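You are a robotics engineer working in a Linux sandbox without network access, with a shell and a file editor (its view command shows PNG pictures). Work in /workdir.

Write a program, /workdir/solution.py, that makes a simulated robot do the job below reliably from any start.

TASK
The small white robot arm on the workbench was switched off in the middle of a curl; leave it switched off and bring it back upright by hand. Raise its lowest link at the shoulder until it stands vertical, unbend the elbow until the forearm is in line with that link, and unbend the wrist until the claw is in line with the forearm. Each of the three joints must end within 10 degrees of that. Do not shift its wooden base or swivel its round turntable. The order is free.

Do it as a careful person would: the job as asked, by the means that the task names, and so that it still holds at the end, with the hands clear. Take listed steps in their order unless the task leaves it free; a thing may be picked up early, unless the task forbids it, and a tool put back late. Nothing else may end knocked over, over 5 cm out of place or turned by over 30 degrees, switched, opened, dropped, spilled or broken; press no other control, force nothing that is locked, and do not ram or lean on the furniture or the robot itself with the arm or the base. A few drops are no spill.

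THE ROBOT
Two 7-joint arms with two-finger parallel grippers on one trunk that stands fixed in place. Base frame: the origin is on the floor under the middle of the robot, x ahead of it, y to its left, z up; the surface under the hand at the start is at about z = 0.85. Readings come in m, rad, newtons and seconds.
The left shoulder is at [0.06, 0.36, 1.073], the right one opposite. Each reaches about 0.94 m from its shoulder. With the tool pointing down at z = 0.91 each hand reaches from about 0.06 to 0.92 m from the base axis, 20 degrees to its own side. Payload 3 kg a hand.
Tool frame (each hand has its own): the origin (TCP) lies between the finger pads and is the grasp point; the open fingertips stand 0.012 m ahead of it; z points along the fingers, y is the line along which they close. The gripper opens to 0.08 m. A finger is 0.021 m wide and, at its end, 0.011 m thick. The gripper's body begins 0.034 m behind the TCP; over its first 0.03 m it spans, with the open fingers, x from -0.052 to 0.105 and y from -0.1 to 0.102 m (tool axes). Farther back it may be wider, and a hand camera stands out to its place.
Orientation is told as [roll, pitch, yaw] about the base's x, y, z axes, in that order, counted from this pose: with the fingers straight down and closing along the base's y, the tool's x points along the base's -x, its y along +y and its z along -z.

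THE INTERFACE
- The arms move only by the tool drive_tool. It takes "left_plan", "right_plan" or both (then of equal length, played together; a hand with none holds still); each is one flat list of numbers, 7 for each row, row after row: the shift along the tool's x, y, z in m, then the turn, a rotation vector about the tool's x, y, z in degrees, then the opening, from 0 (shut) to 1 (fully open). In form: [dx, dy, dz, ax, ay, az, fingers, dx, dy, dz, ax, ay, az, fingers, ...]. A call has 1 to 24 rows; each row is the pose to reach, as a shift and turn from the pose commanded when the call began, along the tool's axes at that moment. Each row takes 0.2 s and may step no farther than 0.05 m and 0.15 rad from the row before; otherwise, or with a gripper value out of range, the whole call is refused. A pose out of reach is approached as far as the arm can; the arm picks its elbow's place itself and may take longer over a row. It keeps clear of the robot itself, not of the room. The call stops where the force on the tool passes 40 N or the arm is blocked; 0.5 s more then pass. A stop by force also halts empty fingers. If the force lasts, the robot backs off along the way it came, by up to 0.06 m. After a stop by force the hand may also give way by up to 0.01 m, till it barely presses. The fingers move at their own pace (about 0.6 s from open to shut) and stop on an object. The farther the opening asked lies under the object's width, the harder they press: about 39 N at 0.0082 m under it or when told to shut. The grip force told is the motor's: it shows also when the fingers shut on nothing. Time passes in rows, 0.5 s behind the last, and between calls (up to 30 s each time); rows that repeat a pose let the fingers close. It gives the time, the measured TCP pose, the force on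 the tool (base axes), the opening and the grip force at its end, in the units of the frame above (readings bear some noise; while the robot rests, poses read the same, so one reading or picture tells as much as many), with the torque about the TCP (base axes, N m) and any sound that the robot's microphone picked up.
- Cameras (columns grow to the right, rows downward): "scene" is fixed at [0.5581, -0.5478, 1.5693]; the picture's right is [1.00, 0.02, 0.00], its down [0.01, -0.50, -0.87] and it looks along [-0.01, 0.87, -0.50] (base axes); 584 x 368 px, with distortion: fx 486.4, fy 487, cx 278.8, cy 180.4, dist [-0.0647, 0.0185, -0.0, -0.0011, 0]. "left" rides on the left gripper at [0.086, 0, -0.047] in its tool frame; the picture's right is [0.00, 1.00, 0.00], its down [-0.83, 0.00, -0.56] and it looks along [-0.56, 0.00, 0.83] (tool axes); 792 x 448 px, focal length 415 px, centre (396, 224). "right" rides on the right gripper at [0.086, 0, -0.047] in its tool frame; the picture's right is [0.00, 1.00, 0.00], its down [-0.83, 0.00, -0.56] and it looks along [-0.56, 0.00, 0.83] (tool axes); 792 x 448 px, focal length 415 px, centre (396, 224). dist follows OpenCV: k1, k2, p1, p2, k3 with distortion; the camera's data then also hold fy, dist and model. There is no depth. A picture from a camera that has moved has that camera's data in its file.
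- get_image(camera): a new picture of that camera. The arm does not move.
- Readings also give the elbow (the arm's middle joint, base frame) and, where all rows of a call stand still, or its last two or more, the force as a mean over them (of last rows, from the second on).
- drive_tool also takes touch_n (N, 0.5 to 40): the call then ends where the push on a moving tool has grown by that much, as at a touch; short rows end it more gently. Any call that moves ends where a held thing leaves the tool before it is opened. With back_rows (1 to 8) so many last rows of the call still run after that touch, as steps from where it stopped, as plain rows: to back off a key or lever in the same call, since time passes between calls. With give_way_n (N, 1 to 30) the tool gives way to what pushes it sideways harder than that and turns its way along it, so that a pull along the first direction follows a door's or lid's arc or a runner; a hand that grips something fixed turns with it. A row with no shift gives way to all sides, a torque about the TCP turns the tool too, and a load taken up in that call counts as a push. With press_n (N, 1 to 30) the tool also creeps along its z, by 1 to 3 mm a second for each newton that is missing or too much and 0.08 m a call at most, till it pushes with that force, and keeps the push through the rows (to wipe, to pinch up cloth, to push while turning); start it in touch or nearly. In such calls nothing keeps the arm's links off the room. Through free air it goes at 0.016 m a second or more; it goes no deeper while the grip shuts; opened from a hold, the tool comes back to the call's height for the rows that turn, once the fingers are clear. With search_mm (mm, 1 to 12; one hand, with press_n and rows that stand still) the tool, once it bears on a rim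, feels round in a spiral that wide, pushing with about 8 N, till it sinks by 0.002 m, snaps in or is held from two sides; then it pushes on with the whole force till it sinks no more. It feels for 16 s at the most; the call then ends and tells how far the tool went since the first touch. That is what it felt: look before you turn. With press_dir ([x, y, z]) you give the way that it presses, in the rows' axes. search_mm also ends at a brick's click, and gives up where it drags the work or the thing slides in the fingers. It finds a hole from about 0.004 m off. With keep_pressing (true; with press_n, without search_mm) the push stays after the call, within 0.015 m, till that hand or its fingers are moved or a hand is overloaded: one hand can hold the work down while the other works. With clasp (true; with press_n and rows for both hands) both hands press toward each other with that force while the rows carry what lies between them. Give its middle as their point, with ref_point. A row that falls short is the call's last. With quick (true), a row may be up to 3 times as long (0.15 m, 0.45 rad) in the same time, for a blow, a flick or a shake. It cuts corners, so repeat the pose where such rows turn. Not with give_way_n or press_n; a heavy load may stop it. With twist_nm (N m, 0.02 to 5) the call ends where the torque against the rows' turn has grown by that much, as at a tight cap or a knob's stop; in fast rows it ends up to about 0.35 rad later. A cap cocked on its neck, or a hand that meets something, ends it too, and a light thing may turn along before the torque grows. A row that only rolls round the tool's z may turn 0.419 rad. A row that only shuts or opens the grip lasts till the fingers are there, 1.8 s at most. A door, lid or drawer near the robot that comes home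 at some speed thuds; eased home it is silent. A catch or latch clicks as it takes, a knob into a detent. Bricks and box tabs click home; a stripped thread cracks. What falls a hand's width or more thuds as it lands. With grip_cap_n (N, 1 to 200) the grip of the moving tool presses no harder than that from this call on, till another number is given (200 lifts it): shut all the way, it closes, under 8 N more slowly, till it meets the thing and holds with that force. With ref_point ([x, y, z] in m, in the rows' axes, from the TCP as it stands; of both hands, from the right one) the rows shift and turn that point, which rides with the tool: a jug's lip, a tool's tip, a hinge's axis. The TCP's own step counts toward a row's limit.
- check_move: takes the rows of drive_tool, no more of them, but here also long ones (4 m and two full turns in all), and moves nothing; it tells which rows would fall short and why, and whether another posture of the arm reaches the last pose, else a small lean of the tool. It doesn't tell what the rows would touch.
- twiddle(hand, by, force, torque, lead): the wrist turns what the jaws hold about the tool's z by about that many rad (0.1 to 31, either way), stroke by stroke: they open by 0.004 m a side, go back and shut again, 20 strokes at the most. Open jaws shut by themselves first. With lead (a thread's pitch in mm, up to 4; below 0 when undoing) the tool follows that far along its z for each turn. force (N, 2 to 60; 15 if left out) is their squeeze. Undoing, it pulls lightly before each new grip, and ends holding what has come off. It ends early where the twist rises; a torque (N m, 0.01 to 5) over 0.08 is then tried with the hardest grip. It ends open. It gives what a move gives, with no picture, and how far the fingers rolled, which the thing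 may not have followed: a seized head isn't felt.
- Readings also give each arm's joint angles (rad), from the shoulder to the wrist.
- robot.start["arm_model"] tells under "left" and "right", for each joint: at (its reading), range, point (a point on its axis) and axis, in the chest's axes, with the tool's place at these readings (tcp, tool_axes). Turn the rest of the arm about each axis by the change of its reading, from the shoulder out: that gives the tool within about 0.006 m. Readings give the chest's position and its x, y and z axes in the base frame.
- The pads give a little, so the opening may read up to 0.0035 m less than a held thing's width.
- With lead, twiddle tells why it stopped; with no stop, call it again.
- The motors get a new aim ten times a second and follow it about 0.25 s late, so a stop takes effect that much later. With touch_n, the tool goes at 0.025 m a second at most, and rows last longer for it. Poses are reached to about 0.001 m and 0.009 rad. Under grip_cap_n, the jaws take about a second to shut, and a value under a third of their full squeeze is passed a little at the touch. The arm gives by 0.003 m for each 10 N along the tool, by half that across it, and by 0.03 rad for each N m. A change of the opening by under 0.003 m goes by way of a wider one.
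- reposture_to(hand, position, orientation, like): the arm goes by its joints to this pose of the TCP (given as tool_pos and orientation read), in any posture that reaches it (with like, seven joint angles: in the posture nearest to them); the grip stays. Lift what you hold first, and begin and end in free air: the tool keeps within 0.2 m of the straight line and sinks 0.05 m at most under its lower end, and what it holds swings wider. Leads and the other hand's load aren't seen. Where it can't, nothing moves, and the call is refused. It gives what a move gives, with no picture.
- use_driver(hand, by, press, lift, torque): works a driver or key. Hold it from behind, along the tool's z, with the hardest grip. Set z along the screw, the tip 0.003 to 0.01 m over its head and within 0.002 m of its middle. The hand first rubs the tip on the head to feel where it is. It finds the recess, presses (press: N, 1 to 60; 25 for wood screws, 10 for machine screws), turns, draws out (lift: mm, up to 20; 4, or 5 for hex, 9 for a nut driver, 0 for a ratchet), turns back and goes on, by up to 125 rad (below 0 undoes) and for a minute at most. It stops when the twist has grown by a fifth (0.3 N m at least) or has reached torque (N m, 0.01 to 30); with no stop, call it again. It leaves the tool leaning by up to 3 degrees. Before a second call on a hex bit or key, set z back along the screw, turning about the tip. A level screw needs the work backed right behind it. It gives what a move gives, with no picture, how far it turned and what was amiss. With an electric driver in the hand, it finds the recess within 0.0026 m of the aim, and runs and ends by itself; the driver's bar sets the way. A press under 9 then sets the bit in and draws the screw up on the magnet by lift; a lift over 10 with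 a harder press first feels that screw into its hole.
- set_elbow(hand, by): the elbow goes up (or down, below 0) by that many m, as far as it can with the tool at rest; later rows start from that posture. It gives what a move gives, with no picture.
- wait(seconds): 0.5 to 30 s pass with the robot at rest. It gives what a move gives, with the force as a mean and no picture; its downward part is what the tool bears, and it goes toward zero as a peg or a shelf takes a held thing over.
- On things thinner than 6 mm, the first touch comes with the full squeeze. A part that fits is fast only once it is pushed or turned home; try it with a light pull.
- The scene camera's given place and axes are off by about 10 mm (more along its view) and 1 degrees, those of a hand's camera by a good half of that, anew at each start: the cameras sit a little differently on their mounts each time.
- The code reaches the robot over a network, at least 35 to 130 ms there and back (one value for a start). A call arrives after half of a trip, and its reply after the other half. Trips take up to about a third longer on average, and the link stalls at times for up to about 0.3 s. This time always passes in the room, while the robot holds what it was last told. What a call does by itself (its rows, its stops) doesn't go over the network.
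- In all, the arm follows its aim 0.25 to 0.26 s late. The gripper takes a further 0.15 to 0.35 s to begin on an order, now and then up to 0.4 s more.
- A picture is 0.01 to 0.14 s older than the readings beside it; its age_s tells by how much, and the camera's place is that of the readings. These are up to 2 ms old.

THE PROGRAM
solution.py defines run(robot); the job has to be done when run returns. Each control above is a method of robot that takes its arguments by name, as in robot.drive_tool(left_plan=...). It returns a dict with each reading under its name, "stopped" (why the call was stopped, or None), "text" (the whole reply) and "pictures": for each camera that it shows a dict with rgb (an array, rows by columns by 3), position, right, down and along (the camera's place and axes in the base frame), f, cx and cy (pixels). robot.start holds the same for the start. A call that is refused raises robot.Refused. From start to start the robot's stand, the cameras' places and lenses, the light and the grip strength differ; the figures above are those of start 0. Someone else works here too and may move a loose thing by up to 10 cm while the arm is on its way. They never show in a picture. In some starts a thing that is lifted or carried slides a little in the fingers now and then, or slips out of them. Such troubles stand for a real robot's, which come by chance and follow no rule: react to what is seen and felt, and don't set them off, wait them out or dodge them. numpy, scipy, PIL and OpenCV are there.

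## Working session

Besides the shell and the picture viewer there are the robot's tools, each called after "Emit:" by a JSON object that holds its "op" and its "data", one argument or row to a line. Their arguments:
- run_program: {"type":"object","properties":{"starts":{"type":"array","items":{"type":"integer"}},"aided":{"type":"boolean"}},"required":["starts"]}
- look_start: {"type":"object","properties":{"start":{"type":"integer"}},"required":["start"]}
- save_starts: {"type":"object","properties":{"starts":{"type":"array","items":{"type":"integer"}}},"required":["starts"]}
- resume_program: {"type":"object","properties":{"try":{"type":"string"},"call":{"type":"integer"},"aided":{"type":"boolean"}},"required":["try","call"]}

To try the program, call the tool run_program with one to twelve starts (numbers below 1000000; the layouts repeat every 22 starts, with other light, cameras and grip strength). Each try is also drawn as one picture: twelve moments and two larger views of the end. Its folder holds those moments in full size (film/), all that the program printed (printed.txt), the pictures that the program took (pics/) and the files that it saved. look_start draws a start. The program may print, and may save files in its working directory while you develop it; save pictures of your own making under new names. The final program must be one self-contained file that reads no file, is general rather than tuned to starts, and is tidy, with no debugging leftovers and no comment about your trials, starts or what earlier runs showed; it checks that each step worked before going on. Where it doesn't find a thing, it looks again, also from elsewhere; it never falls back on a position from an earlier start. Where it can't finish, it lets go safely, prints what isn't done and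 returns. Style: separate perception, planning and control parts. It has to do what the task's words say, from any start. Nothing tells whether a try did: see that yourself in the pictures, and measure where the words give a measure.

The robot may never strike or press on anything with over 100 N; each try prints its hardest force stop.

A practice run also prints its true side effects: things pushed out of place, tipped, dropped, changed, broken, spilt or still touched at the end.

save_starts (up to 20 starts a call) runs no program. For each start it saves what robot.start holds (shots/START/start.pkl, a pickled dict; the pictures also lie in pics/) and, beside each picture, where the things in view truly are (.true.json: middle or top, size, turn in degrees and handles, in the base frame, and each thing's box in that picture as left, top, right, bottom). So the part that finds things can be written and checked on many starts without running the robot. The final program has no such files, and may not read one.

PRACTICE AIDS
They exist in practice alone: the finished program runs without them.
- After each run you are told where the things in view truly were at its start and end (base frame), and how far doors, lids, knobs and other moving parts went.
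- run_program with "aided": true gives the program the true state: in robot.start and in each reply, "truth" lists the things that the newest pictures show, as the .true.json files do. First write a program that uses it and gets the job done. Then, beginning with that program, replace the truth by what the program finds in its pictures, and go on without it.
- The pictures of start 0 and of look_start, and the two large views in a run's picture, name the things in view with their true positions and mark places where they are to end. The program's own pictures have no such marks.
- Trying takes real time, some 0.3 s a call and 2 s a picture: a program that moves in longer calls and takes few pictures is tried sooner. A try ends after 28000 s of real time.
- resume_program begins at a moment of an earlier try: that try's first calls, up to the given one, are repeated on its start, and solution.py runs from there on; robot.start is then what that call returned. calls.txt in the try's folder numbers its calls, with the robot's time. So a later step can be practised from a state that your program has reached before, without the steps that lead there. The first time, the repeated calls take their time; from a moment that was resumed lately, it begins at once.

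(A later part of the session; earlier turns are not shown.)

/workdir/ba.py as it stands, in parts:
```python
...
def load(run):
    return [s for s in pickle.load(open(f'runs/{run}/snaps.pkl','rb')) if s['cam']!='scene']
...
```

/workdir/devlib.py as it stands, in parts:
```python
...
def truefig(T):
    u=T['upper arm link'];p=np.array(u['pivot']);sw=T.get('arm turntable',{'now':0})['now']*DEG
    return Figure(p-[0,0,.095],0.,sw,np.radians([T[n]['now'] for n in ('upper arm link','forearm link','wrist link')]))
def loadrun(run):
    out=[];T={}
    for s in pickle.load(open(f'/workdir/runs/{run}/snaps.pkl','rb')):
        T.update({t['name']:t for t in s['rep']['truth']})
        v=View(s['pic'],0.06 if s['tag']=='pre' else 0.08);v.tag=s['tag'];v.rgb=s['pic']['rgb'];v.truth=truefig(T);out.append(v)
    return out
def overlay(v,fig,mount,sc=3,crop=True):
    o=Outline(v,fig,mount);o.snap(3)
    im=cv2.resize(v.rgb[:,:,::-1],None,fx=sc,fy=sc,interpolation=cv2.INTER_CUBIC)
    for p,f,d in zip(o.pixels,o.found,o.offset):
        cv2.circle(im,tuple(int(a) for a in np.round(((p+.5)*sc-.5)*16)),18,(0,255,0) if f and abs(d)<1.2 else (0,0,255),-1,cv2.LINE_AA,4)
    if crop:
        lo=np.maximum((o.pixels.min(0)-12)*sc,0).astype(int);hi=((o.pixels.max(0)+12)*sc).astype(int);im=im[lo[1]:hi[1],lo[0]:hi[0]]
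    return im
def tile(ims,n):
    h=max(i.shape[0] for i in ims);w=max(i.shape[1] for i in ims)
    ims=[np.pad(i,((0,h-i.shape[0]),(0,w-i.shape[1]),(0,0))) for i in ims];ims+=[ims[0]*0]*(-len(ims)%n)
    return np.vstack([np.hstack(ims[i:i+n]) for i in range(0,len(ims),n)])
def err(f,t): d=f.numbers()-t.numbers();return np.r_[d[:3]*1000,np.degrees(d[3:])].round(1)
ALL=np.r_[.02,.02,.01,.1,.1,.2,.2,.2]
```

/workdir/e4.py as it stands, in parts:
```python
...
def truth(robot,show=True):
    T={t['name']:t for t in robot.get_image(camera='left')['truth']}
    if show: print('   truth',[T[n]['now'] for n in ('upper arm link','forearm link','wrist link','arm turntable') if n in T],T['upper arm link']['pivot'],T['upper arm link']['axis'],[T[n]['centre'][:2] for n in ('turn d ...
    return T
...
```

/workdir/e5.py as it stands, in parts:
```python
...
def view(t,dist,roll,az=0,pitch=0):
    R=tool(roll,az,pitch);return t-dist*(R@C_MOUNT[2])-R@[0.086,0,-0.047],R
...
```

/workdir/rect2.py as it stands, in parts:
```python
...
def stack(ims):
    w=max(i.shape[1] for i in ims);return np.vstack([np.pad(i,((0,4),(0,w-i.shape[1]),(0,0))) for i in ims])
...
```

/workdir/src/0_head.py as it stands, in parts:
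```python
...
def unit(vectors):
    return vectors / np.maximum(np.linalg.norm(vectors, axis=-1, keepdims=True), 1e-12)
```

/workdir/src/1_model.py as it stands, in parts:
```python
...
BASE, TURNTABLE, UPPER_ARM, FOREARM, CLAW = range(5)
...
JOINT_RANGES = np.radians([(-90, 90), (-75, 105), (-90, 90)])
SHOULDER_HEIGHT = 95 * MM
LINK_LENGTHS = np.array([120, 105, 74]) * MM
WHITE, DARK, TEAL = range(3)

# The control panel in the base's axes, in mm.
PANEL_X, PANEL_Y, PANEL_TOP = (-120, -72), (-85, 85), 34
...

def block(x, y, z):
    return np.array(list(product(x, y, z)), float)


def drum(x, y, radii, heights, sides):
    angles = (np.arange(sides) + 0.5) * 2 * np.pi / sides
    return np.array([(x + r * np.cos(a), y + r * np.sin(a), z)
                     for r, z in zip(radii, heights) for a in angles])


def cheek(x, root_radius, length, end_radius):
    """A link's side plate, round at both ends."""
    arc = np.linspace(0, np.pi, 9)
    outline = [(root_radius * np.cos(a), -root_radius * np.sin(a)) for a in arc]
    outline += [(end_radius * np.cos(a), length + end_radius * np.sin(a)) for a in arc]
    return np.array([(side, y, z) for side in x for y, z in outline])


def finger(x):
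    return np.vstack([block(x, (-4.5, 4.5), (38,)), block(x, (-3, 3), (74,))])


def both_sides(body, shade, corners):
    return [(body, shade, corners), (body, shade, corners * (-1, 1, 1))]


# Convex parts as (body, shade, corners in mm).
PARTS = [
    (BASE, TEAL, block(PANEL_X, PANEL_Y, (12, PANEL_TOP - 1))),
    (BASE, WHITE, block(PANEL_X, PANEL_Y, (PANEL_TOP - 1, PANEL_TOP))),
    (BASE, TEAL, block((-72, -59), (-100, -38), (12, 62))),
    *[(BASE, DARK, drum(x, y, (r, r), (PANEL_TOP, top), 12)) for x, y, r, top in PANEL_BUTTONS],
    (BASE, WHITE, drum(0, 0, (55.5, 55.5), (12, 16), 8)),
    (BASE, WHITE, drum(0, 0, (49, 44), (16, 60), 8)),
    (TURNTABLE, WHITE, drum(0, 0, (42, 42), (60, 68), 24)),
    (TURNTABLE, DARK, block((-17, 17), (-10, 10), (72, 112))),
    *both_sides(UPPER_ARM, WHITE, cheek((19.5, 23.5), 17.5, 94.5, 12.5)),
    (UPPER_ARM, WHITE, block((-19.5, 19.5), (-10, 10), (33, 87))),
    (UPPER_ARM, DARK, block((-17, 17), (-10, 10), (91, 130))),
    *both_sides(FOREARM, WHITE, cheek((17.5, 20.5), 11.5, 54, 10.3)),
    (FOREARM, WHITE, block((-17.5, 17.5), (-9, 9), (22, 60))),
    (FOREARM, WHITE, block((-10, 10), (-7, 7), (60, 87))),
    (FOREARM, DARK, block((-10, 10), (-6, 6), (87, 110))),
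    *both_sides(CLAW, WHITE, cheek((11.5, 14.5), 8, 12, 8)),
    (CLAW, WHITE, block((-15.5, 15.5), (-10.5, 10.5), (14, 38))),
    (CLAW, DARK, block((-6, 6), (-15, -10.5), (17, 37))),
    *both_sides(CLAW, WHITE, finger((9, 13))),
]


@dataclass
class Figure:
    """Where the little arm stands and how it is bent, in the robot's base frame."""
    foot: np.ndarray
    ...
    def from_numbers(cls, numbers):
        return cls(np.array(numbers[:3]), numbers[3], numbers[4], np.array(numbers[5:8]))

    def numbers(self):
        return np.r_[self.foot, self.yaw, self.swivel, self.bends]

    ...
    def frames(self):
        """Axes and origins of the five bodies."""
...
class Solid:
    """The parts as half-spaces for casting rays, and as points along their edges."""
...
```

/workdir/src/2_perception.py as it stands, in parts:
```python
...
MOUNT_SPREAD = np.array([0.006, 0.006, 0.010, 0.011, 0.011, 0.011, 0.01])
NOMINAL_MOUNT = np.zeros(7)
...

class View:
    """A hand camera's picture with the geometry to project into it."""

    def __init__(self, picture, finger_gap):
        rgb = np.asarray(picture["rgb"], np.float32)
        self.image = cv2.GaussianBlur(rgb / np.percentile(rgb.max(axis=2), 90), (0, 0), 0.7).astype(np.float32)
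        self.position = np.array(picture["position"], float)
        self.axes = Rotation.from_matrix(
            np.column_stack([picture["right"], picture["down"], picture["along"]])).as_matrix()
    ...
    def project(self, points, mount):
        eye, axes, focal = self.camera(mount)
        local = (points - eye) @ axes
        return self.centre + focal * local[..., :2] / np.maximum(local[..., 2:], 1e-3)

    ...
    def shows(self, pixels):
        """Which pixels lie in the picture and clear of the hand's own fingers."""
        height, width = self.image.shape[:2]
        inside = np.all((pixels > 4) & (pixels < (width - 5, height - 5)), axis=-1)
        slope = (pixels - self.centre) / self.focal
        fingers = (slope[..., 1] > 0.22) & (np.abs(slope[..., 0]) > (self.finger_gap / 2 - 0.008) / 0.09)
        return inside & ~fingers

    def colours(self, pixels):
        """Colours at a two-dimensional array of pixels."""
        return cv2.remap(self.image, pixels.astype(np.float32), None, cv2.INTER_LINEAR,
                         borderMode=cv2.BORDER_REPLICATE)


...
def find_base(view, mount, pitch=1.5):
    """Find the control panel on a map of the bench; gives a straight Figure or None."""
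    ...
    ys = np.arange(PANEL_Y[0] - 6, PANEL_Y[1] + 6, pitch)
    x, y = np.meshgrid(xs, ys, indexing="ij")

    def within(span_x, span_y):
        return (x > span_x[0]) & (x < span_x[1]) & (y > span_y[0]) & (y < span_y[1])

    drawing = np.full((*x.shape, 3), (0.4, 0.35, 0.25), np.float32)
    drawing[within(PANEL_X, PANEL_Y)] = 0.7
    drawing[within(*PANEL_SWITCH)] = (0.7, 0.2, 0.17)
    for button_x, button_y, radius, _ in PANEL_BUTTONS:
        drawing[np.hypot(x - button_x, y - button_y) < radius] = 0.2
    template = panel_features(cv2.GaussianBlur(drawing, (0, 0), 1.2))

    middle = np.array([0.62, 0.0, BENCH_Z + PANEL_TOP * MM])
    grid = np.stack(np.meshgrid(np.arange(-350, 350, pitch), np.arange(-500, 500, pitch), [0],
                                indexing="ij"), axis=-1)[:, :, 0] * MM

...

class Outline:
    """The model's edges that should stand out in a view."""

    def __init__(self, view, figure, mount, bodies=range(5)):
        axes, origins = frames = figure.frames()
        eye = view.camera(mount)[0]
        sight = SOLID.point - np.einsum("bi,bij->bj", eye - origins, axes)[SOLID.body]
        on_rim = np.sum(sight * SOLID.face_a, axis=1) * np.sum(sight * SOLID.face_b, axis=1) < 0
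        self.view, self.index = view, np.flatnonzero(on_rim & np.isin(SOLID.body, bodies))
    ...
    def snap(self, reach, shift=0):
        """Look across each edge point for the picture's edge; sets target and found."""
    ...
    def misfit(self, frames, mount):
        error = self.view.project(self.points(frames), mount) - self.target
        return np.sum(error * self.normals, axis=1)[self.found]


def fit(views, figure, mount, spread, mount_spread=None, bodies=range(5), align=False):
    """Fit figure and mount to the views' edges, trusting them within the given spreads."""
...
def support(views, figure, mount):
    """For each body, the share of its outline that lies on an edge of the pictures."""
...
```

```bash
cd /workdir && cat > tune.py <<'EOF'
from devlib import *
import devlib
D=dict(px0=-120,px1=-72,py=85,pz0=12,pt=34,dx0=-72,dx1=-59,dy0=-100,dy1=-38,dz=62,bx=-91,by=27,br=8,kx=-97,ky=-65,kr=9,kz=50,
 fr=55.5,fz=16,o0=49,o1=44,oz=60,tr=42,tz=68,sx=17,sy=10,sz1=112,
 ux0=19.5,ux1=23.5,ur0=17.5,ul=94.5,ur1=12.5,uy=10,uz0=33,uz1=87,ex=17,ey=10,ez0=91,ez1=130,
 fx0=17.5,fx1=20.5,fr0=11.5,fl=54,fr1=10.3,fy=9,fz0=22,fz1=60,gx=10,gy=7,gz=87,wx=10,wy=6,wz=110,
 cx0=11.5,cx1=14.5,cr=8,hx=15.5,hy=10.5,hz0=14,hz1=38,qx=6,qy=-15,qz0=17,qz1=37,nx0=9,nx1=13,ny0=4.5,ny1=3,nz=74)
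def parts(d):
    class P: pass
    p=P();p.__dict__.update(d)
    fing=np.vstack([block((p.nx0,p.nx1),(-p.ny0,p.ny0),(p.hz1,)),block((p.nx0,p.nx1),(-p.ny1,p.ny1),(p.nz,))])
    return [(BASE,TEAL,block((p.px0,p.px1),(-p.py,p.py),(p.pz0,p.pt-1))),(BASE,WHITE,block((p.px0,p.px1),(-p.py,p.py),(p.pt-1,p.pt))),
    (BASE,TEAL,block((p.dx0,p.dx1),(p.dy0,p.dy1),(p.pz0,p.dz))),
    *[(BASE,DARK,drum(x,y,(r,r),(p.pt,top),12)) for x,y,r,top in ((p.bx,p.by,p.br,p.pt+1),(p.bx,0,p.br,p.pt+1),(p.bx,-p.by,p.br,p.pt+1),(p.kx,p.ky,p.kr,p.kz))],
    (BASE,WHITE,drum(0,0,(p.fr,p.fr),(p.pz0,p.fz),8)),(BASE,WHITE,drum(0,0,(p.o0,p.o1),(p.fz,p.oz),8)),
    (TURNTABLE,WHITE,drum(0,0,(p.tr,p.tr),(p.oz,p.tz),24)),(TURNTABLE,DARK,block((-p.sx,p.sx),(-p.sy,p.sy),(p.tz,p.sz1))),
    *both_sides(UPPER_ARM,WHITE,cheek((p.ux0,p.ux1),p.ur0,p.ul,p.ur1)),(UPPER_ARM,WHITE,block((-p.ux0,p.ux0),(-p.uy,p.uy),(p.uz0,p.uz1))),
    (UPPER_ARM,DARK,block((-p.ex,p.ex),(-p.ey,p.ey),(p.ez0,p.ez1))),
    *both_sides(FOREARM,WHITE,cheek((p.fx0,p.fx1),p.fr0,p.fl,p.fr1)),(FOREARM,WHITE,block((-p.fx0,p.fx0),(-p.fy,p.fy),(p.fz0,p.fz1))),
    (FOREARM,WHITE,block((-p.gx,p.gx),(-p.gy,p.gy),(p.fz1,p.gz))),(FOREARM,DARK,block((-p.wx,p.wx),(-p.wy,p.wy),(p.gz,p.wz))),
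    *both_sides(CLAW,WHITE,cheek((p.cx0,p.cx1),p.cr,12,p.cr)),(CLAW,WHITE,block((-p.hx,p.hx),(-p.hy,p.hy),(p.hz0,p.hz1))),
    (CLAW,DARK,block((-p.qx,p.qx),(p.qy,-p.hy),(p.qz0,p.qz1))),*both_sides(CLAW,WHITE,fing)]
runs=[loadrun(r) for r in ['007_start4','007_start6','007_start9','007_start11']]
def calib(V):
    m=fit(V[1:5],V[1].truth,NOMINAL_MOUNT,ALL*0,MOUNT_SPREAD,align=True)[1]
    for it in range(2):
        O=[Outline(v,v.truth,m) for v in V]
        for o in O:o.snap(3)
        F=[v.truth.frames() for v in V]
        def r(x): 
            e=np.concatenate([o.misfit(f,x*MOUNT_SPREAD) for o,f in zip(O,F)]);return np.r_[e/(1+e**2)**.35,x]
        m=least_squares(r,m/MOUNT_SPREAD).x*MOUNT_SPREAD
    return m
def score(d,sel):
    devlib.SOLID=Solid(parts(d),spacing=2*MM);s=0
    for v,m in sel:
        o=Outline(v,v.truth,m);o.snap(4)
        s+=np.sum(np.where(o.found,np.exp(-(o.offset/1.0)**2),0)-0.45)
    return s
for rnd in range(2):
    devlib.SOLID=Solid(parts(D));M=[calib(V) for V in runs];print(np.array(M)*1000,flush=True)
    sel=[(V[i],m) for j,(V,m) in enumerate(zip(runs,M)) for i in ([1,3,6,10],[2,4,7,12],[1,3,9,13],[2,4,5,8])[(j+rnd)%4]]
    best=score(D,sel);print(best)
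    for k in D:
        old=D[k]
        for st in (2,0.7) if rnd==0 else (1,0.4):
            for sg in (1,-1):
                moved=False
                for _ in range(3):
                    t=dict(D);t[k]+=sg*st
                    try: s=score(t,sel)
                    except Exception: break
                    if s>best+2: best=s;D=t;moved=True
                    else: break
                if moved:break
        if D[k]!=old: print(k,old,'->',round(D[k],1),round(best),end='; ',flush=True)
print({k:round(v,1) for k,v in D.items()})
EOF
time OMP_NUM_THREADS=1 timeout 570 python tune.py
```

```text
[[ -6.07  -0.55   6.5   -8.31   1.67   6.36   3.31]
 [ -3.93   0.24  -2.83 -12.02  14.4    3.99   1.21]
 [ -6.64   2.4  -11.13  -7.93  -4.6   -2.07   1.38]
 [ -5.58  -2.5    6.1   -8.09   8.26   0.86   3.32]]
982.6505861314569
px0 -120 -> -120.7 1009; py 85 -> 84.3 1078; pz0 12 -> 10 1129; dx0 -72 -> -68 1226; dy1 -38 -> -34.7 1274; fr 55.5 -> 56.8 1386; fz 16 -> 18 1420; o0 49 -> 51.7 1445; o1 44 -> 45.3 1521; oz 60 -> 60.7 1525; tr 42 -> 42.7 1657; sx 17 -> 16.3 1670; sz1 112 -> 111.3 1674; ux0 19.5 -> 20.2 1692; ux1 23.5 -> 24.2 1837; uy 10 -> 11.3 1846; ex 17 -> 15 1976; ez0 91 -> 91.7 1991; fx0 17.5 -> 18.2 2005; fz1 60 -> 59.3 2010; gx 10 -> 10.7 2023; gy 7 -> 7.7 2041; gz 87 -> 88.3 2123; wx 10 -> 9.3 2130; cx0 11.5 -> 12.2 2142; cx1 14.5 -> 15.2 2144; hz0 14 -> 14.7 2148; hz1 38 -> 38.7 2151; qx 6 -> 1.3 2187; qy -15 -> -16.3 2200; qz1 37 -> 36.3 2203; nx1 13 -> 13.7 2212; nz 74 -> 76 2246; [[ -6.18  -0.24   6.66  -7.53   2.07   4.2    1.27]
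 [ -3.87   0.42  -2.9  -11.47  14.22   2.8    0.34]
 [ -6.61   2.82 -11.82  -6.88  -4.61  -3.84   1.75]
 [ -5.65  -2.24   6.13  -7.3    8.43  -1.02   1.77]]
2488.761590359863
pz0 10 -> 9.6 2494; dz 62 -> 61.6 2498; fr 56.8 -> 56.2 2574; fz 18 -> 18.6 2584; o0 51.7 -> 50.1 2635; oz 60.7 -> 61.7 2639; ux0 20.2 -> 19.8 2642; ur0 17.5 -> 17.9 2656; 
real	9m30.020s
user	9m22.222s
sys	0m2.342s
```

```bash
cd /workdir && python - <<'EOF'
s=open('src/1_model.py').read()
a=s.index('# The control panel in the base');b=s.index('def block')
s=s[:a]+'''# The control panel in the base's axes, in mm; buttons as (x, y, radius, top).
PANEL_X, PANEL_Y, PANEL_TOP = (-120.5, -72), (-84.5, 84.5), 34
PANEL_BUTTONS = ((-91, 27, 8, 35), (-91, 0, 8, 35), (-91, -27, 8, 35), (-97, -65, 9, 50))
PANEL_SWITCH = ((-98, -85), (68, 78), (PANEL_TOP, 43))

# Each link's faces toward the panel, in mm, as (x, (z, half width), (z, half width)).
LINK_FACES = (
    [(-24, (20, 16.7), (94, 12.5))],
    [(-20.5, (5, 11.4), (54, 10.3)), (-10.7, (68, 7.7), (87, 7.7))],
    [(-15.5, (15, 10.5), (38, 10.5)), (-13.5, (42, 4.3), (62, 3.5))],
)


'''+s[b:]
a=s.index('def finger(x)');b=s.index('@dataclass')
s=s[:a]+'''def both_sides(body, shade, corners):
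    return [(body, shade, corners), (body, shade, corners * (-1, 1, 1))]


# Convex parts as (body, shade, corners in mm).
PARTS = [
    (BASE, TEAL, block(PANEL_X, PANEL_Y, (10, PANEL_TOP - 1))),
    (BASE, WHITE, block(PANEL_X, PANEL_Y, (PANEL_TOP - 1, PANEL_TOP))),
    (BASE, TEAL, block((-68, -59), (-100, -35), (10, 62))),
    (BASE, RED, block(*PANEL_SWITCH)),
    *[(BASE, DARK, drum(x, y, (r, r), (PANEL_TOP, top), 12)) for x, y, r, top in PANEL_BUTTONS],
    (BASE, WHITE, drum(0, 0, (56.3, 56.3), (10, 18.5), 8)),
    (BASE, WHITE, drum(0, 0, (50, 45.3), (18.5, 61.5), 8)),
    (TURNTABLE, WHITE, drum(0, 0, (42.7, 42.7), (61.5, 68), 24)),
    (TURNTABLE, DARK, block((-16, 16), (-10, 10), (68, 111))),
    *both_sides(UPPER_ARM, WHITE, cheek((20, 24.2), 17.8, 94.5, 12.5)),
    (UPPER_ARM, WHITE, block((-20, 20), (-11, 11), (33, 87))),
    (UPPER_ARM, DARK, block((-15, 15), (-10, 10), (91.5, 130))),
    *both_sides(FOREARM, WHITE, cheek((18, 20.5), 11.5, 54, 10.3)),
    (FOREARM, WHITE, block((-18, 18), (-9, 9), (22, 59))),
    (FOREARM, WHITE, block((-10.7, 10.7), (-7.7, 7.7), (59, 88))),
    (FOREARM, DARK, block((-9.3, 9.3), (-6, 6), (88, 110))),
    *both_sides(CLAW, WHITE, cheek((12, 15), 8, 12, 8)),
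    (CLAW, WHITE, block((-15.5, 15.5), (-10.5, 10.5), (14.5, 38.5))),
    (CLAW, DARK, block((-3, 3), (-16, -10.5), (17, 36))),
    *both_sides(CLAW, WHITE, np.vstack([block((9, 13.5), (-4.5, 4.5), (38.5,)),
                                        block((9, 13.5), (-3, 3), (76,))])),
]


'''+s[b:]
s=s.replace('WHITE, DARK, TEAL = range(3)','WHITE, DARK, TEAL, RED = range(4)')
open('src/1_model.py','w').write(s)
s=open('src/2_perception.py').read()
s=s.replace('within(*PANEL_SWITCH)','within(*PANEL_SWITCH[:2])')
s=s.replace('''    def colours(self, pixels):
        """Colours at a two-dimensional array of pixels."""
        return cv2.remap(self.image, pixels.astype(np.float32), None, cv2.INTER_LINEAR,
                         borderMode=cv2.BORDER_REPLICATE)
''','''    def colours(self, pixels):
        return sample(self.image, pixels)
''')
s=s.replace('''class View:''','''def sample(image, pixels):
    """An image's values at a two-dimensional array of pixels."""
    return cv2.remap(image, pixels.astype(np.float32), None, cv2.INTER_LINEAR,
                     borderMode=cv2.BORDER_REPLICATE)


class View:''')
s=s.replace('''class Outline:''','''class LinkFinder:
    """Rates in one view how much strips in space look like a pale link between two edges."""

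    def __init__(self, view, base, mount):
        self.view, self.mount = view, mount
        across, down = (cv2.Sobel(view.image, cv2.CV_32F, *order) / 4 for order in ((1, 0), (0, 1)))
        products = [np.sum(a * b, axis=2) for a, b in ((across, across), (across, down), (down, down))]
        self.gradients = cv2.GaussianBlur(np.dstack(products), (0, 0), 1.8)
        ring = base.foot + drum(0, 0, (38,), (68,), 24) * MM
        white = np.median(view.colours(view.project(ring, mount)[None])[0], axis=0)
        red, _, blue = np.moveaxis((view.image + 0.02) / (white + 0.02), -1, 0)
        self.paleness = np.clip((blue / red - 0.7) / 0.2, 0, 1) * np.clip((red - 0.25) / 0.2, 0, 1)

    def edge_energy(self, pixels, direction):
        x, y = np.moveaxis(direction, -1, 0)
        energy = np.sum(sample(self.gradients, pixels) * np.stack([x * x, 2 * x * y, y * y], axis=-1), axis=-1)
        return np.sqrt(np.maximum(energy, 0))

    def rate(self, middles, half_widths):
        """One score for each row of middle points and their offsets to the strip's edge."""
        inside = [self.view.project(middles + side * half_widths, self.mount) for side in (-0.5, 0.5)]
        pale = np.minimum(*(sample(self.paleness, pixels) * self.view.shows(pixels) for pixels in inside))
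        score = np.zeros(len(middles))
        for side in (-1, 1):
            pixels = self.view.project(middles + side * half_widths, self.mount)
            along = unit(pixels[:, -1:] - pixels[:, :1])
            edge = self.edge_energy(pixels, along[..., ::-1] * (1, -1)) - self.edge_energy(pixels, along)
            edge = np.maximum(edge, 0)
            score += np.mean(pale * (0.2 + edge / (edge + 0.05)), axis=1)
        return score


def find_bends(views, base, mount, beam=200, step=2 * DEG):
    """Search for the turntable's swivel and the three bends, link after link."""
    finders = [LinkFinder(view, base, mount) for view in views]
    angles = np.arange(-40 * DEG, 41 * DEG, step)[:, None]
    pivots = np.tile(base.foot + SHOULDER_HEIGHT * UP, (len(angles), 1))
    scores = np.zeros(len(angles))
    for faces, limits, length in zip(LINK_FACES, JOINT_RANGES, LINK_LENGTHS):
        bends = np.arange(*limits, step)
        angles = np.column_stack([np.repeat(angles, len(bends), axis=0), np.tile(bends, len(angles))])
        pivots, scores = np.repeat(pivots, len(bends), axis=0), np.repeat(scores, len(bends))
        leans = angles[:, 1:].sum(axis=1)
        axes = Rotation.from_euler("ZX", np.column_stack([base.yaw + angles[:, 0], -leans])).as_matrix()
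        across, sideways, along = np.moveaxis(axes, 2, 0)[:, :, None]
        for x, start, end in faces:
            z, half_width = np.linspace(start, end, 12 // len(faces)).T[:, :, None] * MM
            middles = pivots[:, None] + x * MM * across + z * along
            scores += sum(finder.rate(middles, half_width * sideways) for finder in finders) / len(faces)
        best = np.argsort(-scores)[:beam]
        angles, scores, pivots = angles[best], scores[best], (pivots + length * along[:, 0])[best]
    return Figure(base.foot, base.yaw, angles[0, 0], angles[0, 1:])


class Outline:''')
open('src/2_perception.py','w').write(s)
EOF
cat > p2.py <<'EOF'
from devlib import *
BS=np.r_[.015,.015,.005,.05,0,0,0,0]
for run in ['007_start4','007_start6','007_start9','007_start11']:
    V=loadrun(run);t=time.time()
    b=find_base(V[1],NOMINAL_MOUNT);t1=time.time()
    b,m=fit(V[1:5],b,NOMINAL_MOUNT,BS,MOUNT_SPREAD,bodies=[BASE],align=True);t2=time.time()
    print(run,'base',err(b,V[1].truth)[:4],m*1000)
    g=find_bends(V[1:5],b,m);t3=time.time();print('  guess',err(g,V[1].truth))
    f,m=fit(V[1:5],g,m,ALL,MOUNT_SPREAD)
    print('  ',err(f,V[1].truth),m*1000,support(V[1:5],f,m),np.diff([t,t1,t2,t3,time.time()]))
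    for i in (6,9,12):
        g=find_bends(V[i:i+2],f,m);h,_=fit(V[i:i+2],g,m,ALL);print('   check',err(g,V[i].truth)[4:],err(h,V[i].truth),support(V[i:i+2],h,m))
    if run=='007_start4': cv2.imwrite('v/a.jpg',tile([overlay(v,f,m,2) for v in V[1:5]],2))
EOF
time python p2.py
```

```text
007_start4 base [ 0.2 -1.   0.2  0.2] [-4.99 -0.17  6.32 -6.54  0.83  0.85 -0.26]
  guess [ 0.2 -1.   0.2  0.2  0.  -1.   1.  -2. ]
   [-0.3 -0.7  0.6  0.1 -0.2  0.1 -0.  -0.1] [-5.24  0.21  6.55 -6.01  1.28  1.39 -0.82] [0.79 0.75 0.89 0.76 0.82] [3.63 1.62 2.12 2.32]
   check [ 0.   0.8 -1.4  1.6] [-0.4 -0.9  0.8  0.1 -0.2  0.3 -0.2 -0. ] [0.71 0.79 0.74 0.81 0.53]
   check [-3.7 -0.8  1.5 -1.2] [-1.1 -0.4  1.3  0.4 -0.4  0.1  0.   0.1] [0.64 0.77 0.78 0.72 0.81]
   check [ 0.   0.8 -2.6  4.2] [-0.3 -0.7  0.7  0.  -0.   0.1  0.   0.3] [0.76 0.85 0.78 0.74 0.74]
007_start6 base [ 0.4 -0.2 -0.4  0.1] [ -4.76   0.62  -1.89 -10.8   15.86  -0.24  -3.88]
  guess [ 0.4 -0.2 -0.4  0.1  0.   1.  -1.   0. ]
   [ 0.1 -0.2  0.3  0.  -0.1  0.4 -0.2 -0. ] [ -4.88   0.51  -1.65 -11.01  16.68  -0.7   -3.19] [0.74 0.71 0.89 0.71 0.77] [2.83 1.77 1.54 2.61]
   check [ 1.8  1.4 -3.4  3.6] [-0.1 -0.3  0.3  0.1 -0.4  0.4 -0.3  0. ] [0.72 0.8  0.81 0.76 0.69]
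   check [-0.1 -0.1  1.2 -1.1] [ 0.1 -0.6 -0.1  0.2 -0.4  0.3 -0.   0.3] [0.7  0.77 0.8  0.75 0.82]
   check [-2.  -0.2  1.1 -1.1] [-0.3 -0.6  0.2  0.2 -0.8  0.3 -0.   0.5] [0.69 0.8  0.84 0.83 0.84]
007_start9 base [ 0.2 -0.5  0.1  0. ] [ -6.37   1.9  -11.56  -8.59  -4.32  -5.22   0.38]
  guess [ 0.2 -0.5  0.1  0.   0.  -1.   1.  -2. ]
   [-0.  -0.5  0.5  0.  -0.1  0.2  0.  -0.2] [ -6.62   2.19 -10.97  -8.1   -3.92  -6.35  -0.48] [0.76 0.69 0.85 0.76 0.81] [2.87 1.64 1.87 3.31]
   check [ 0.  -0.5  0.6 -0.4] [-0.2 -0.6  0.6 -0.1 -0.   0.3 -0.2 -0.2] [0.71 0.78 0.71 0.84 0.62]
   check [ 0.   0.1  1.4 -3.2] [-0.1 -0.5  0.5  0.   0.4  0.4 -0.2  0.5] [0.69 0.74 0.83 0.81 0.81]
   check [-2.   0.  -0.4  1. ] [-0.2 -0.5  0.5 -0.1  0.1  0.2 -0.1  0.8] [0.66 0.78 0.85 0.83 0.81]
007_start11 base [ 0.4 -0.5  0.6  0. ] [-4.28 -2.41  5.35 -5.41  5.98 -2.83  1.63]
  guess [ 0.4 -0.5  0.6  0.   0.  -1.   1.  -2. ]
   [ 0.1 -0.4  1.1  0.  -0.1  0.1 -0.  -0. ] [-4.68 -2.31  5.46 -5.59  6.92 -2.99  2.48] [0.79 0.76 0.91 0.78 0.84] [2.83 1.89 1.88 2.87]
   check [ 0.1  0.   0.6 -2.4] [ 0.2 -0.5  1.1 -0.  -0.2  0.1 -0.2  0.1] [0.7  0.82 0.79 0.78 0.55]
   check [-1.9 -0.8  2.3 -3.2] [-0.4 -0.2  1.4  0.4 -0.5  0.1  0.1  0.1] [0.66 0.76 0.86 0.77 0.86]
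   check [-4.  -1.   2.2 -1.7] [-0.1 -0.4  1.2  0.2 -0.5  0.1  0.   0.2] [0.72 0.86 0.8  0.8  0.86]
real	1m7.115s
user	1m7.334s
sys	0m1.852s
```

```bash
cd /workdir && cat > p3.py <<'EOF'
from devlib import *
import json
for s in range(22):
    st=pickle.load(open(f'shots/{s}/start.pkl','rb'))
    f=glob.glob(f'shots/{s}/pics/*scene*.true.json')[0];J=json.load(open(f))
    L=J if isinstance(J,list) else [v for v in J.values() if isinstance(v,list)][0]
    T=truefig({t['name']:t for t in L});o=[s,T.foot[1]]
    for c in ('left','right'):
        b=find_base(View(st['pictures'][c],.08),NOMINAL_MOUNT);o+=[c,round(find_base.score,2),err(b,T)[[0,1,3]] if b else None]
    print(*o)
V=loadrun('007_start4')
print([ (v.tag,find_base(v,NOMINAL_MOUNT) is not None,round(find_base.score,2)) for v in V])
f,m=fit(V[1:5],V[1].truth,NOMINAL_MOUNT,ALL,MOUNT_SPREAD,align=True)
for d in [[0]*8,[.004,0,0,0,0,0,0,0],[0,.004,0,0,0,0,0,0],[0,.05,0,0,0,0,0,0],[0,0,0,0,0,.1,0,0],[0,0,0,0,0,0,.1,0],[0,0,0,0,0,0,0,.15],[0,0,0,0,0,0,0,.5],[0,0,0,0,0,0,.6,0]]:
    g=Figure.from_numbers(f.numbers()+d);print(d,support(V[1:5],g,m),support(V[5:6],g,m))
EOF
time python p3.py
```

```text
0 -0.01 left 0.77 [ 0.3 -1.4 -1. ] right 0.75 [-8.5  1.   0. ]
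1 -0.11 left 0.73 [-10.6 -12.2  -1. ] right 0.83 [-4.  8.  0.]
2 -0.06 left 0.58 None right 0.81 [0.  0.9 1. ]
3 -0.01 left 0.78 [-1. -2.  0.] right 0.84 [6.5 1.  0. ]
4 -0.11 left 0.74 [-4. -1.  0.] right 0.78 [-5.5  2.   0. ]
5 -0.06 left 0.71 [8. 0. 0.] right 0.79 [-7.  9.  0.]
6 -0.01 left 0.41 None right 0.86 [-7.  -6.5  0. ]
7 -0.11 left 0.78 [-5.8  8.7 -1. ] right 0.86 [ 0.5 -7.   0. ]
8 -0.06 left 0.75 [-1.  -7.5  0. ] right 0.74 [-2.5  9.   0. ]
9 -0.01 left 0.67 [ -2.5 -15.5   0. ] right 0.82 [-2.5  4.   0. ]
10 -0.11 left 0.74 [ 2.  -5.5  0. ] right 0.81 [-11.5   5.    0. ]
11 -0.06 left 0.76 [-2.5 -3.   0. ] right 0.84 [-7. -3.  0.]
12 -0.01 left 0.74 [ 8. -2.  0.] right 0.81 [-5.5  7.   0. ]
13 -0.11 left 0.77 [-1. -4.  0.] right 0.81 [5. 5. 0.]
14 -0.06 left 0.8 [ 0.1 -0.6  1. ] right 0.75 [-5.5 10.5  0. ]
15 -0.01 left 0.79 [-1. -2.  0.] right 0.81 [5. 4. 0.]
16 -0.11 left 0.45 None right 0.85 [-4.  2.  0.]
17 -0.06 left 0.74 [12.   5.6  1. ] right 0.83 [3.5 3.  0. ]
18 -0.06 left 0.73 [  5.  -13.5   0. ] right 0.81 [-4.   1.5  0. ]
19 -0.06 left 0.76 [0.5 7.5 0. ] right 0.8 [-3.   0.8  1. ]
20 -0.06 left 0.72 [12.1 -4.9  1. ] right 0.73 [4.5 5.4 1. ]
21 -0.06 left 0.74 [-4.  0.  0.] right 0.77 [0.5 1.5 0. ]
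[('lookout', True, np.float32(0.71)), ('survey', True, np.float32(0.74)), ('survey', False, np.float32(0.46)), ('survey', False, np.float32(0.44)), ('survey', False, np.float32(0.39)), ('pre', False, np.float32(0.34)), ('check', False, np.float32(0.38)), ('check', False, np.float32(0.49)), ('pre', False, np.float32(0.5)), ('check', False, np.float32(0.38)), ('check', False, np.float32(0.45)), ('pre', False, np.float32(0.3)), ('check', False, np.float32(0.37)), ('check', False, np.float32(0.45))]
[0, 0, 0, 0, 0, 0, 0, 0] [0.79 0.76 0.89 0.75 0.82] [ nan 0.52 0.89 0.94  nan]
[0.004, 0, 0, 0, 0, 0, 0, 0] [0.31 0.31 0.17 0.27 0.36] [ nan 0.23 0.54 0.08  nan]
[0, 0.004, 0, 0, 0, 0, 0, 0] [0.4  0.25 0.11 0.44 0.09] [ nan 0.4  0.12 0.53  nan]
[0, 0.05, 0, 0, 0, 0, 0, 0] [0.36 0.09 0.15 0.13 0.21] [0.   0.2  0.18 0.    nan]
[0, 0, 0, 0, 0, 0.1, 0, 0] [0.79 0.75 0.31 0.21 0.19] [ nan 0.48 0.2  0.27  nan]
[0, 0, 0, 0, 0, 0, 0.1, 0] [0.79 0.76 0.89 0.43 0.16] [ nan 0.52 0.89 0.57  nan]
[0, 0, 0, 0, 0, 0, 0, 0.15] [0.79 0.76 0.89 0.75 0.3 ] [ nan 0.52 0.89 0.94  nan]
[0, 0, 0, 0, 0, 0, 0, 0.5] [0.79 0.76 0.89 0.75 0.2 ] [ nan 0.52 0.88 0.94 0.04]
[0, 0, 0, 0, 0, 0, 0.6, 0] [0.79 0.76 0.89 0.36 0.15] [ nan 0.52 0.83 0.32 0.1 ]
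real	3m39.505s
user	3m24.929s
sys	0m22.270s
```

```bash
cd /workdir && cut -c1-175 runs/007_start4/printed.txt | sed -e 's/ q \[.*//' | head -80; grep -h -E "^(survey|pre|check|at|open)" runs/007*/printed.txt | sed -e 's/.* F \[//' -e 's/\].*//' | python -c "
import sys,numpy as np
A=np.array([[float(x) for x in l.split(',')] for l in sys.stdin]);print(A.mean(0),A.std(0))"
```

```text
park t 2.4 p [0.3802, -0.4186, 1.2993] err [ 0.2  1.4 -0.7] [0. 0. 0.] F [0.7, -0.2, 0.3] T [0.02, -0.01, -0.02] w 0.0801 0.0
lookout t 7.9 p [0.42, 0.0, 1.3] err [0.  0.1 0. ] [-0.1  0.1  0. ] F [-0.4, 0.5, 0.2] T [0.0, -0.02, 0.03] w 0.08 0.0
survey t 10.6 p [0.3969, -0.0673, 1.1392] err [-2.3  2.7  1.9] [0.1 0.3 0.1] F [0.9, -0.4, 0.5] T [-0.01, 0.02, 0.01] w 0.08 0.0
survey t 13.3 p [0.4532, -0.092, 1.0718] err [ 0.7  2.  -0.3] [-0.   0.1  0.3] F [0.4, 0.5, -0.3] T [-0.01, 0.02, -0.01] w 0.08 0.0
survey t 16.4 p [0.4763, -0.1135, 1.0583] err [ 0.3  1.1 -0.5] [ 0.2  0.2 -0.2] F [-0.7, -0.8, -0.5] T [0.0, -0.02, -0.02] w 0.08 0.1
survey t 19.5 p [0.4514, 0.032, 1.0551] err [-1.1 -0.1 -0.4] [0.2 0.3 0.1] F [0.0, 0.7, 0.2] T [0.02, 0.0, -0.02] w 0.08 0.1
pre t 22.1 p [0.583, -0.0638, 1.0086] err [ 1.   1.5 -0.3] [-0.1 -0.   0.1] F [0.0, 0.0, -0.6] T [0.02, -0.02, 0.01] w 0.06 0.0
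{'stopped': None, 'text': 'every row is in reach', 'every row is in reach': '', 'pictures': {}}
{'stopped': None, 'text': 'left hand would fall short: row 3 (row 3: the arm is stretched; short by 0.384 m and 0.0 rad; no clear posture reaches the last pose from here)', 'l
at t 25.9 p [0.6522, -0.0638, 1.0086] err [ 0.2  1.5 -0.3] [-0.1 -0.   0.1] F [-0.6, 0.0, 0.5] T [-0.01, 0.02, 0.02] w 0.06 0.1
shut t 30.7 p [0.6522, -0.0635, 1.0085] err [ 0.2  1.8 -0.4] [-0.2  0.1  0.1] F [-0.2, 0.0, 0.2] T [-0.02, -0.01, 0.05] w 0.0286 18.0
    [ 2.1  0.3 -1.9] 1.5 [ 0.  0. -0.]
    [-0.  -1.7  1.8] 1.4 [ 0.2  0.  -0.3]
    [ 1.4 -2.1  1. ] 1.7 [ 0.2  0.  -0. ]
    [2.4 0.7 1.2] 1.9 [0.3 0.  0.1]
    [ 2.3 -0.3  0.3] 1.8 [0.4 0.  0.2]
    [ 2.7 -0.1  0.1] 1.9 [0.6 0.  0.3]
    [ 3.4 -1.9  0.3] 1.9 [0.8 0.  0.3]
open t 42.1 p [0.6522, -0.1091, 1.0232] err [-0.1  0.9 -0.6] [0.  0.  0.2] F [0.0, 0.6, 0.4] T [-0.02, -0.03, 0.01] w 0.0597 0.2
check t 46.1 p [0.4281, -0.0592, 1.1412] err [0.4 0.8 1.6] [0.1 0.1 0.2] F [0.1, -0.7, 0.0] T [0.01, 0.0, 0.01] w 0.0796 0.1
check t 49.2 p [0.4522, 0.0124, 1.1139] err [-0.3  0.3 -1.6] [-0.1  0.1  0.2] F [-0.2, 0.1, 1.2] T [0.0, 0.02, 0.0] w 0.0796 0.0
pre t 51.7 p [0.5863, -0.0672, 1.0853] err [ 1.3  0.2 -1.1] [ 0.3 -0.   0.2] F [0.0, -0.1, 0.5] T [-0.01, 0.03, 0.02] w 0.0605 0.1
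at t 55.2 p [0.6548, -0.0647, 1.0858] err [-0.2  2.7 -0.6] [ 0.3 -0.   0.2] F [0.0, 0.8, -0.1] T [0.01, 0.01, 0.0] w 0.0605 0.1
shut t 59.7 p [0.6545, -0.0646, 1.0862] err [-0.5  2.8 -0.2] [-0.2 -0.   0.2] F [-1.5, 0.1, 2.5] T [-0.1, 0.09, 0.0] w 0.0208 17.5
    [1.8 3.  0. ] 0.3 [ 0.1  0.  -0.2]
    [-0.3  0.6  1.9] 0.1 [ 0.2  0.  -0.2]
    [1.6 1.5 0. ] 0.1 [0.2 0.  0. ]
    [ 1.7  2.4 -1.7] -0.1 [0.3 0.  0. ]
    [ 2.5  2.4 -0.5] -0.3 [ 0.4  0.  -0.2]
    [ 3.4  2.2 -0.5] -0.4 [ 0.6  0.  -0.2]
    [2.  0.6 1.6] -0.6 [ 0.8  0.  -0.3]
    [2.3 1.4 0.2] -0.6 [ 1.   0.  -0.1]
    [2.2 1.7 0.3] -0.8 [ 1.1  0.  -0.1]
    [ 2.9  2.  -1.4] -0.9 [ 1.3  0.  -0. ]
    [ 4.   0.8 -1.4] -1.0 [ 1.5  0.  -0.2]
    [ 1.4  1.  -0.2] -1.1 [ 1.8  0.  -0.4]
    [0.1 0.5 0.4] -1.2 [ 1.9  0.  -0.4]
open t 79.6 p [0.6546, -0.1047, 1.1122] err [-0.   1.3  0.3] [-0.1  0.2  0.3] F [0.8, -0.1, 0.1] T [-0.01, 0.0, 0.01] w 0.0599 0.1
check t 83.5 p [0.4272, -0.0683, 1.1598] err [-0.5  1.7  0.2] [0.1 0.2 0.3] F [0.1, -0.4, 0.6] T [0.01, 0.0, -0.01] w 0.0798 0.1
check t 86.7 p [0.4518, 0.0026, 1.1356] err [-0.7  0.5  0.1] [0.2 0.1 0.1] F [-0.6, 0.0, -1.0] T [0.03, -0.02, -0.01] w 0.0798 0.1
pre t 89.8 p [0.5927, -0.0761, 1.1831] err [-1.3  1.6 -2.2] [-0.   0.3  0. ] F [0.4, -0.2, -0.2] T [0.0, 0.05, 0.02] w 0.0595 0.1
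at t 93.3 p [0.6629, -0.0767, 1.185] err [-1.1  1.  -0.3] [-0.   0.3  0. ] F [-0.4, -0.1, 0.2] T [0.03, -0.03, 0.02] w 0.0595 0.1
shut t 97.4 p [0.6628, -0.0767, 1.1855] err [-1.2  1.   0.2] [ 0.1  0.1 -0.1] F [0.0, -0.1, 1.2] T [-0.02, 0.08, 0.01] w 0.0215 17.7
    [ 0.8  2.4 -0.6] 0.3 [0. 0. 0.]
    [ 0.7  1.4 -2. ] 0.1 [ 0.1  0.  -0.1]
    [ 3.1  2.4 -2.4] 0.1 [ 0.1  0.  -0.3]
    [ 2.7  1.2 -3. ] -0.0 [ 0.4  0.  -0.6]
    [3.  1.8 0.5] -0.1 [ 0.6  0.  -1. ]
    [ 2.1  0.5 -2.3] -0.2 [ 0.8  0.  -0.9]
    [1.4 0.6 0.5] -0.2 [ 0.9  0.  -1.2]
    [-1.   0.3 -0.4] -0.2 [ 1.   0.  -1.1]
    [-3.1 -1.4  0.4] -0.2 [ 0.9  0.  -1.2]
    [-0.2 -0.   0.7] -0.2 [ 0.7  0.  -1.1]
    [-0.2  0.1 -0.8] -0.2 [ 0.7  0.  -1. ]
open t 114.3 p [0.6629, -0.096, 1.1975] err [-0.1  1.9 -0.1] [-0.1  0.1  0.2] F [0.6, 0.3, 0.3] T [0.01, 0.03, 0.02] w 0.0599 0.0
check t 118.3 p [0.4284, -0.1093, 1.1791] err [ 0.7  0.7 -0.5] [0.1 0.2 0. ] F [0.1, -0.4, 0.2] T [0.01, 0.02, 0.04] w 0.0796 0.2
check t 121.3 p [0.4521, -0.037, 1.1547] err [-0.4  0.9 -0.8] [-0.   0.2  0.2] F [-0.1, -0.2, 0.4] T [0.03, 0.0, 0.0] w 0.0796 0.0
[0.07236842 0.06184211 0.01578947] [0.41313904 0.50235422 0.50027693]
```

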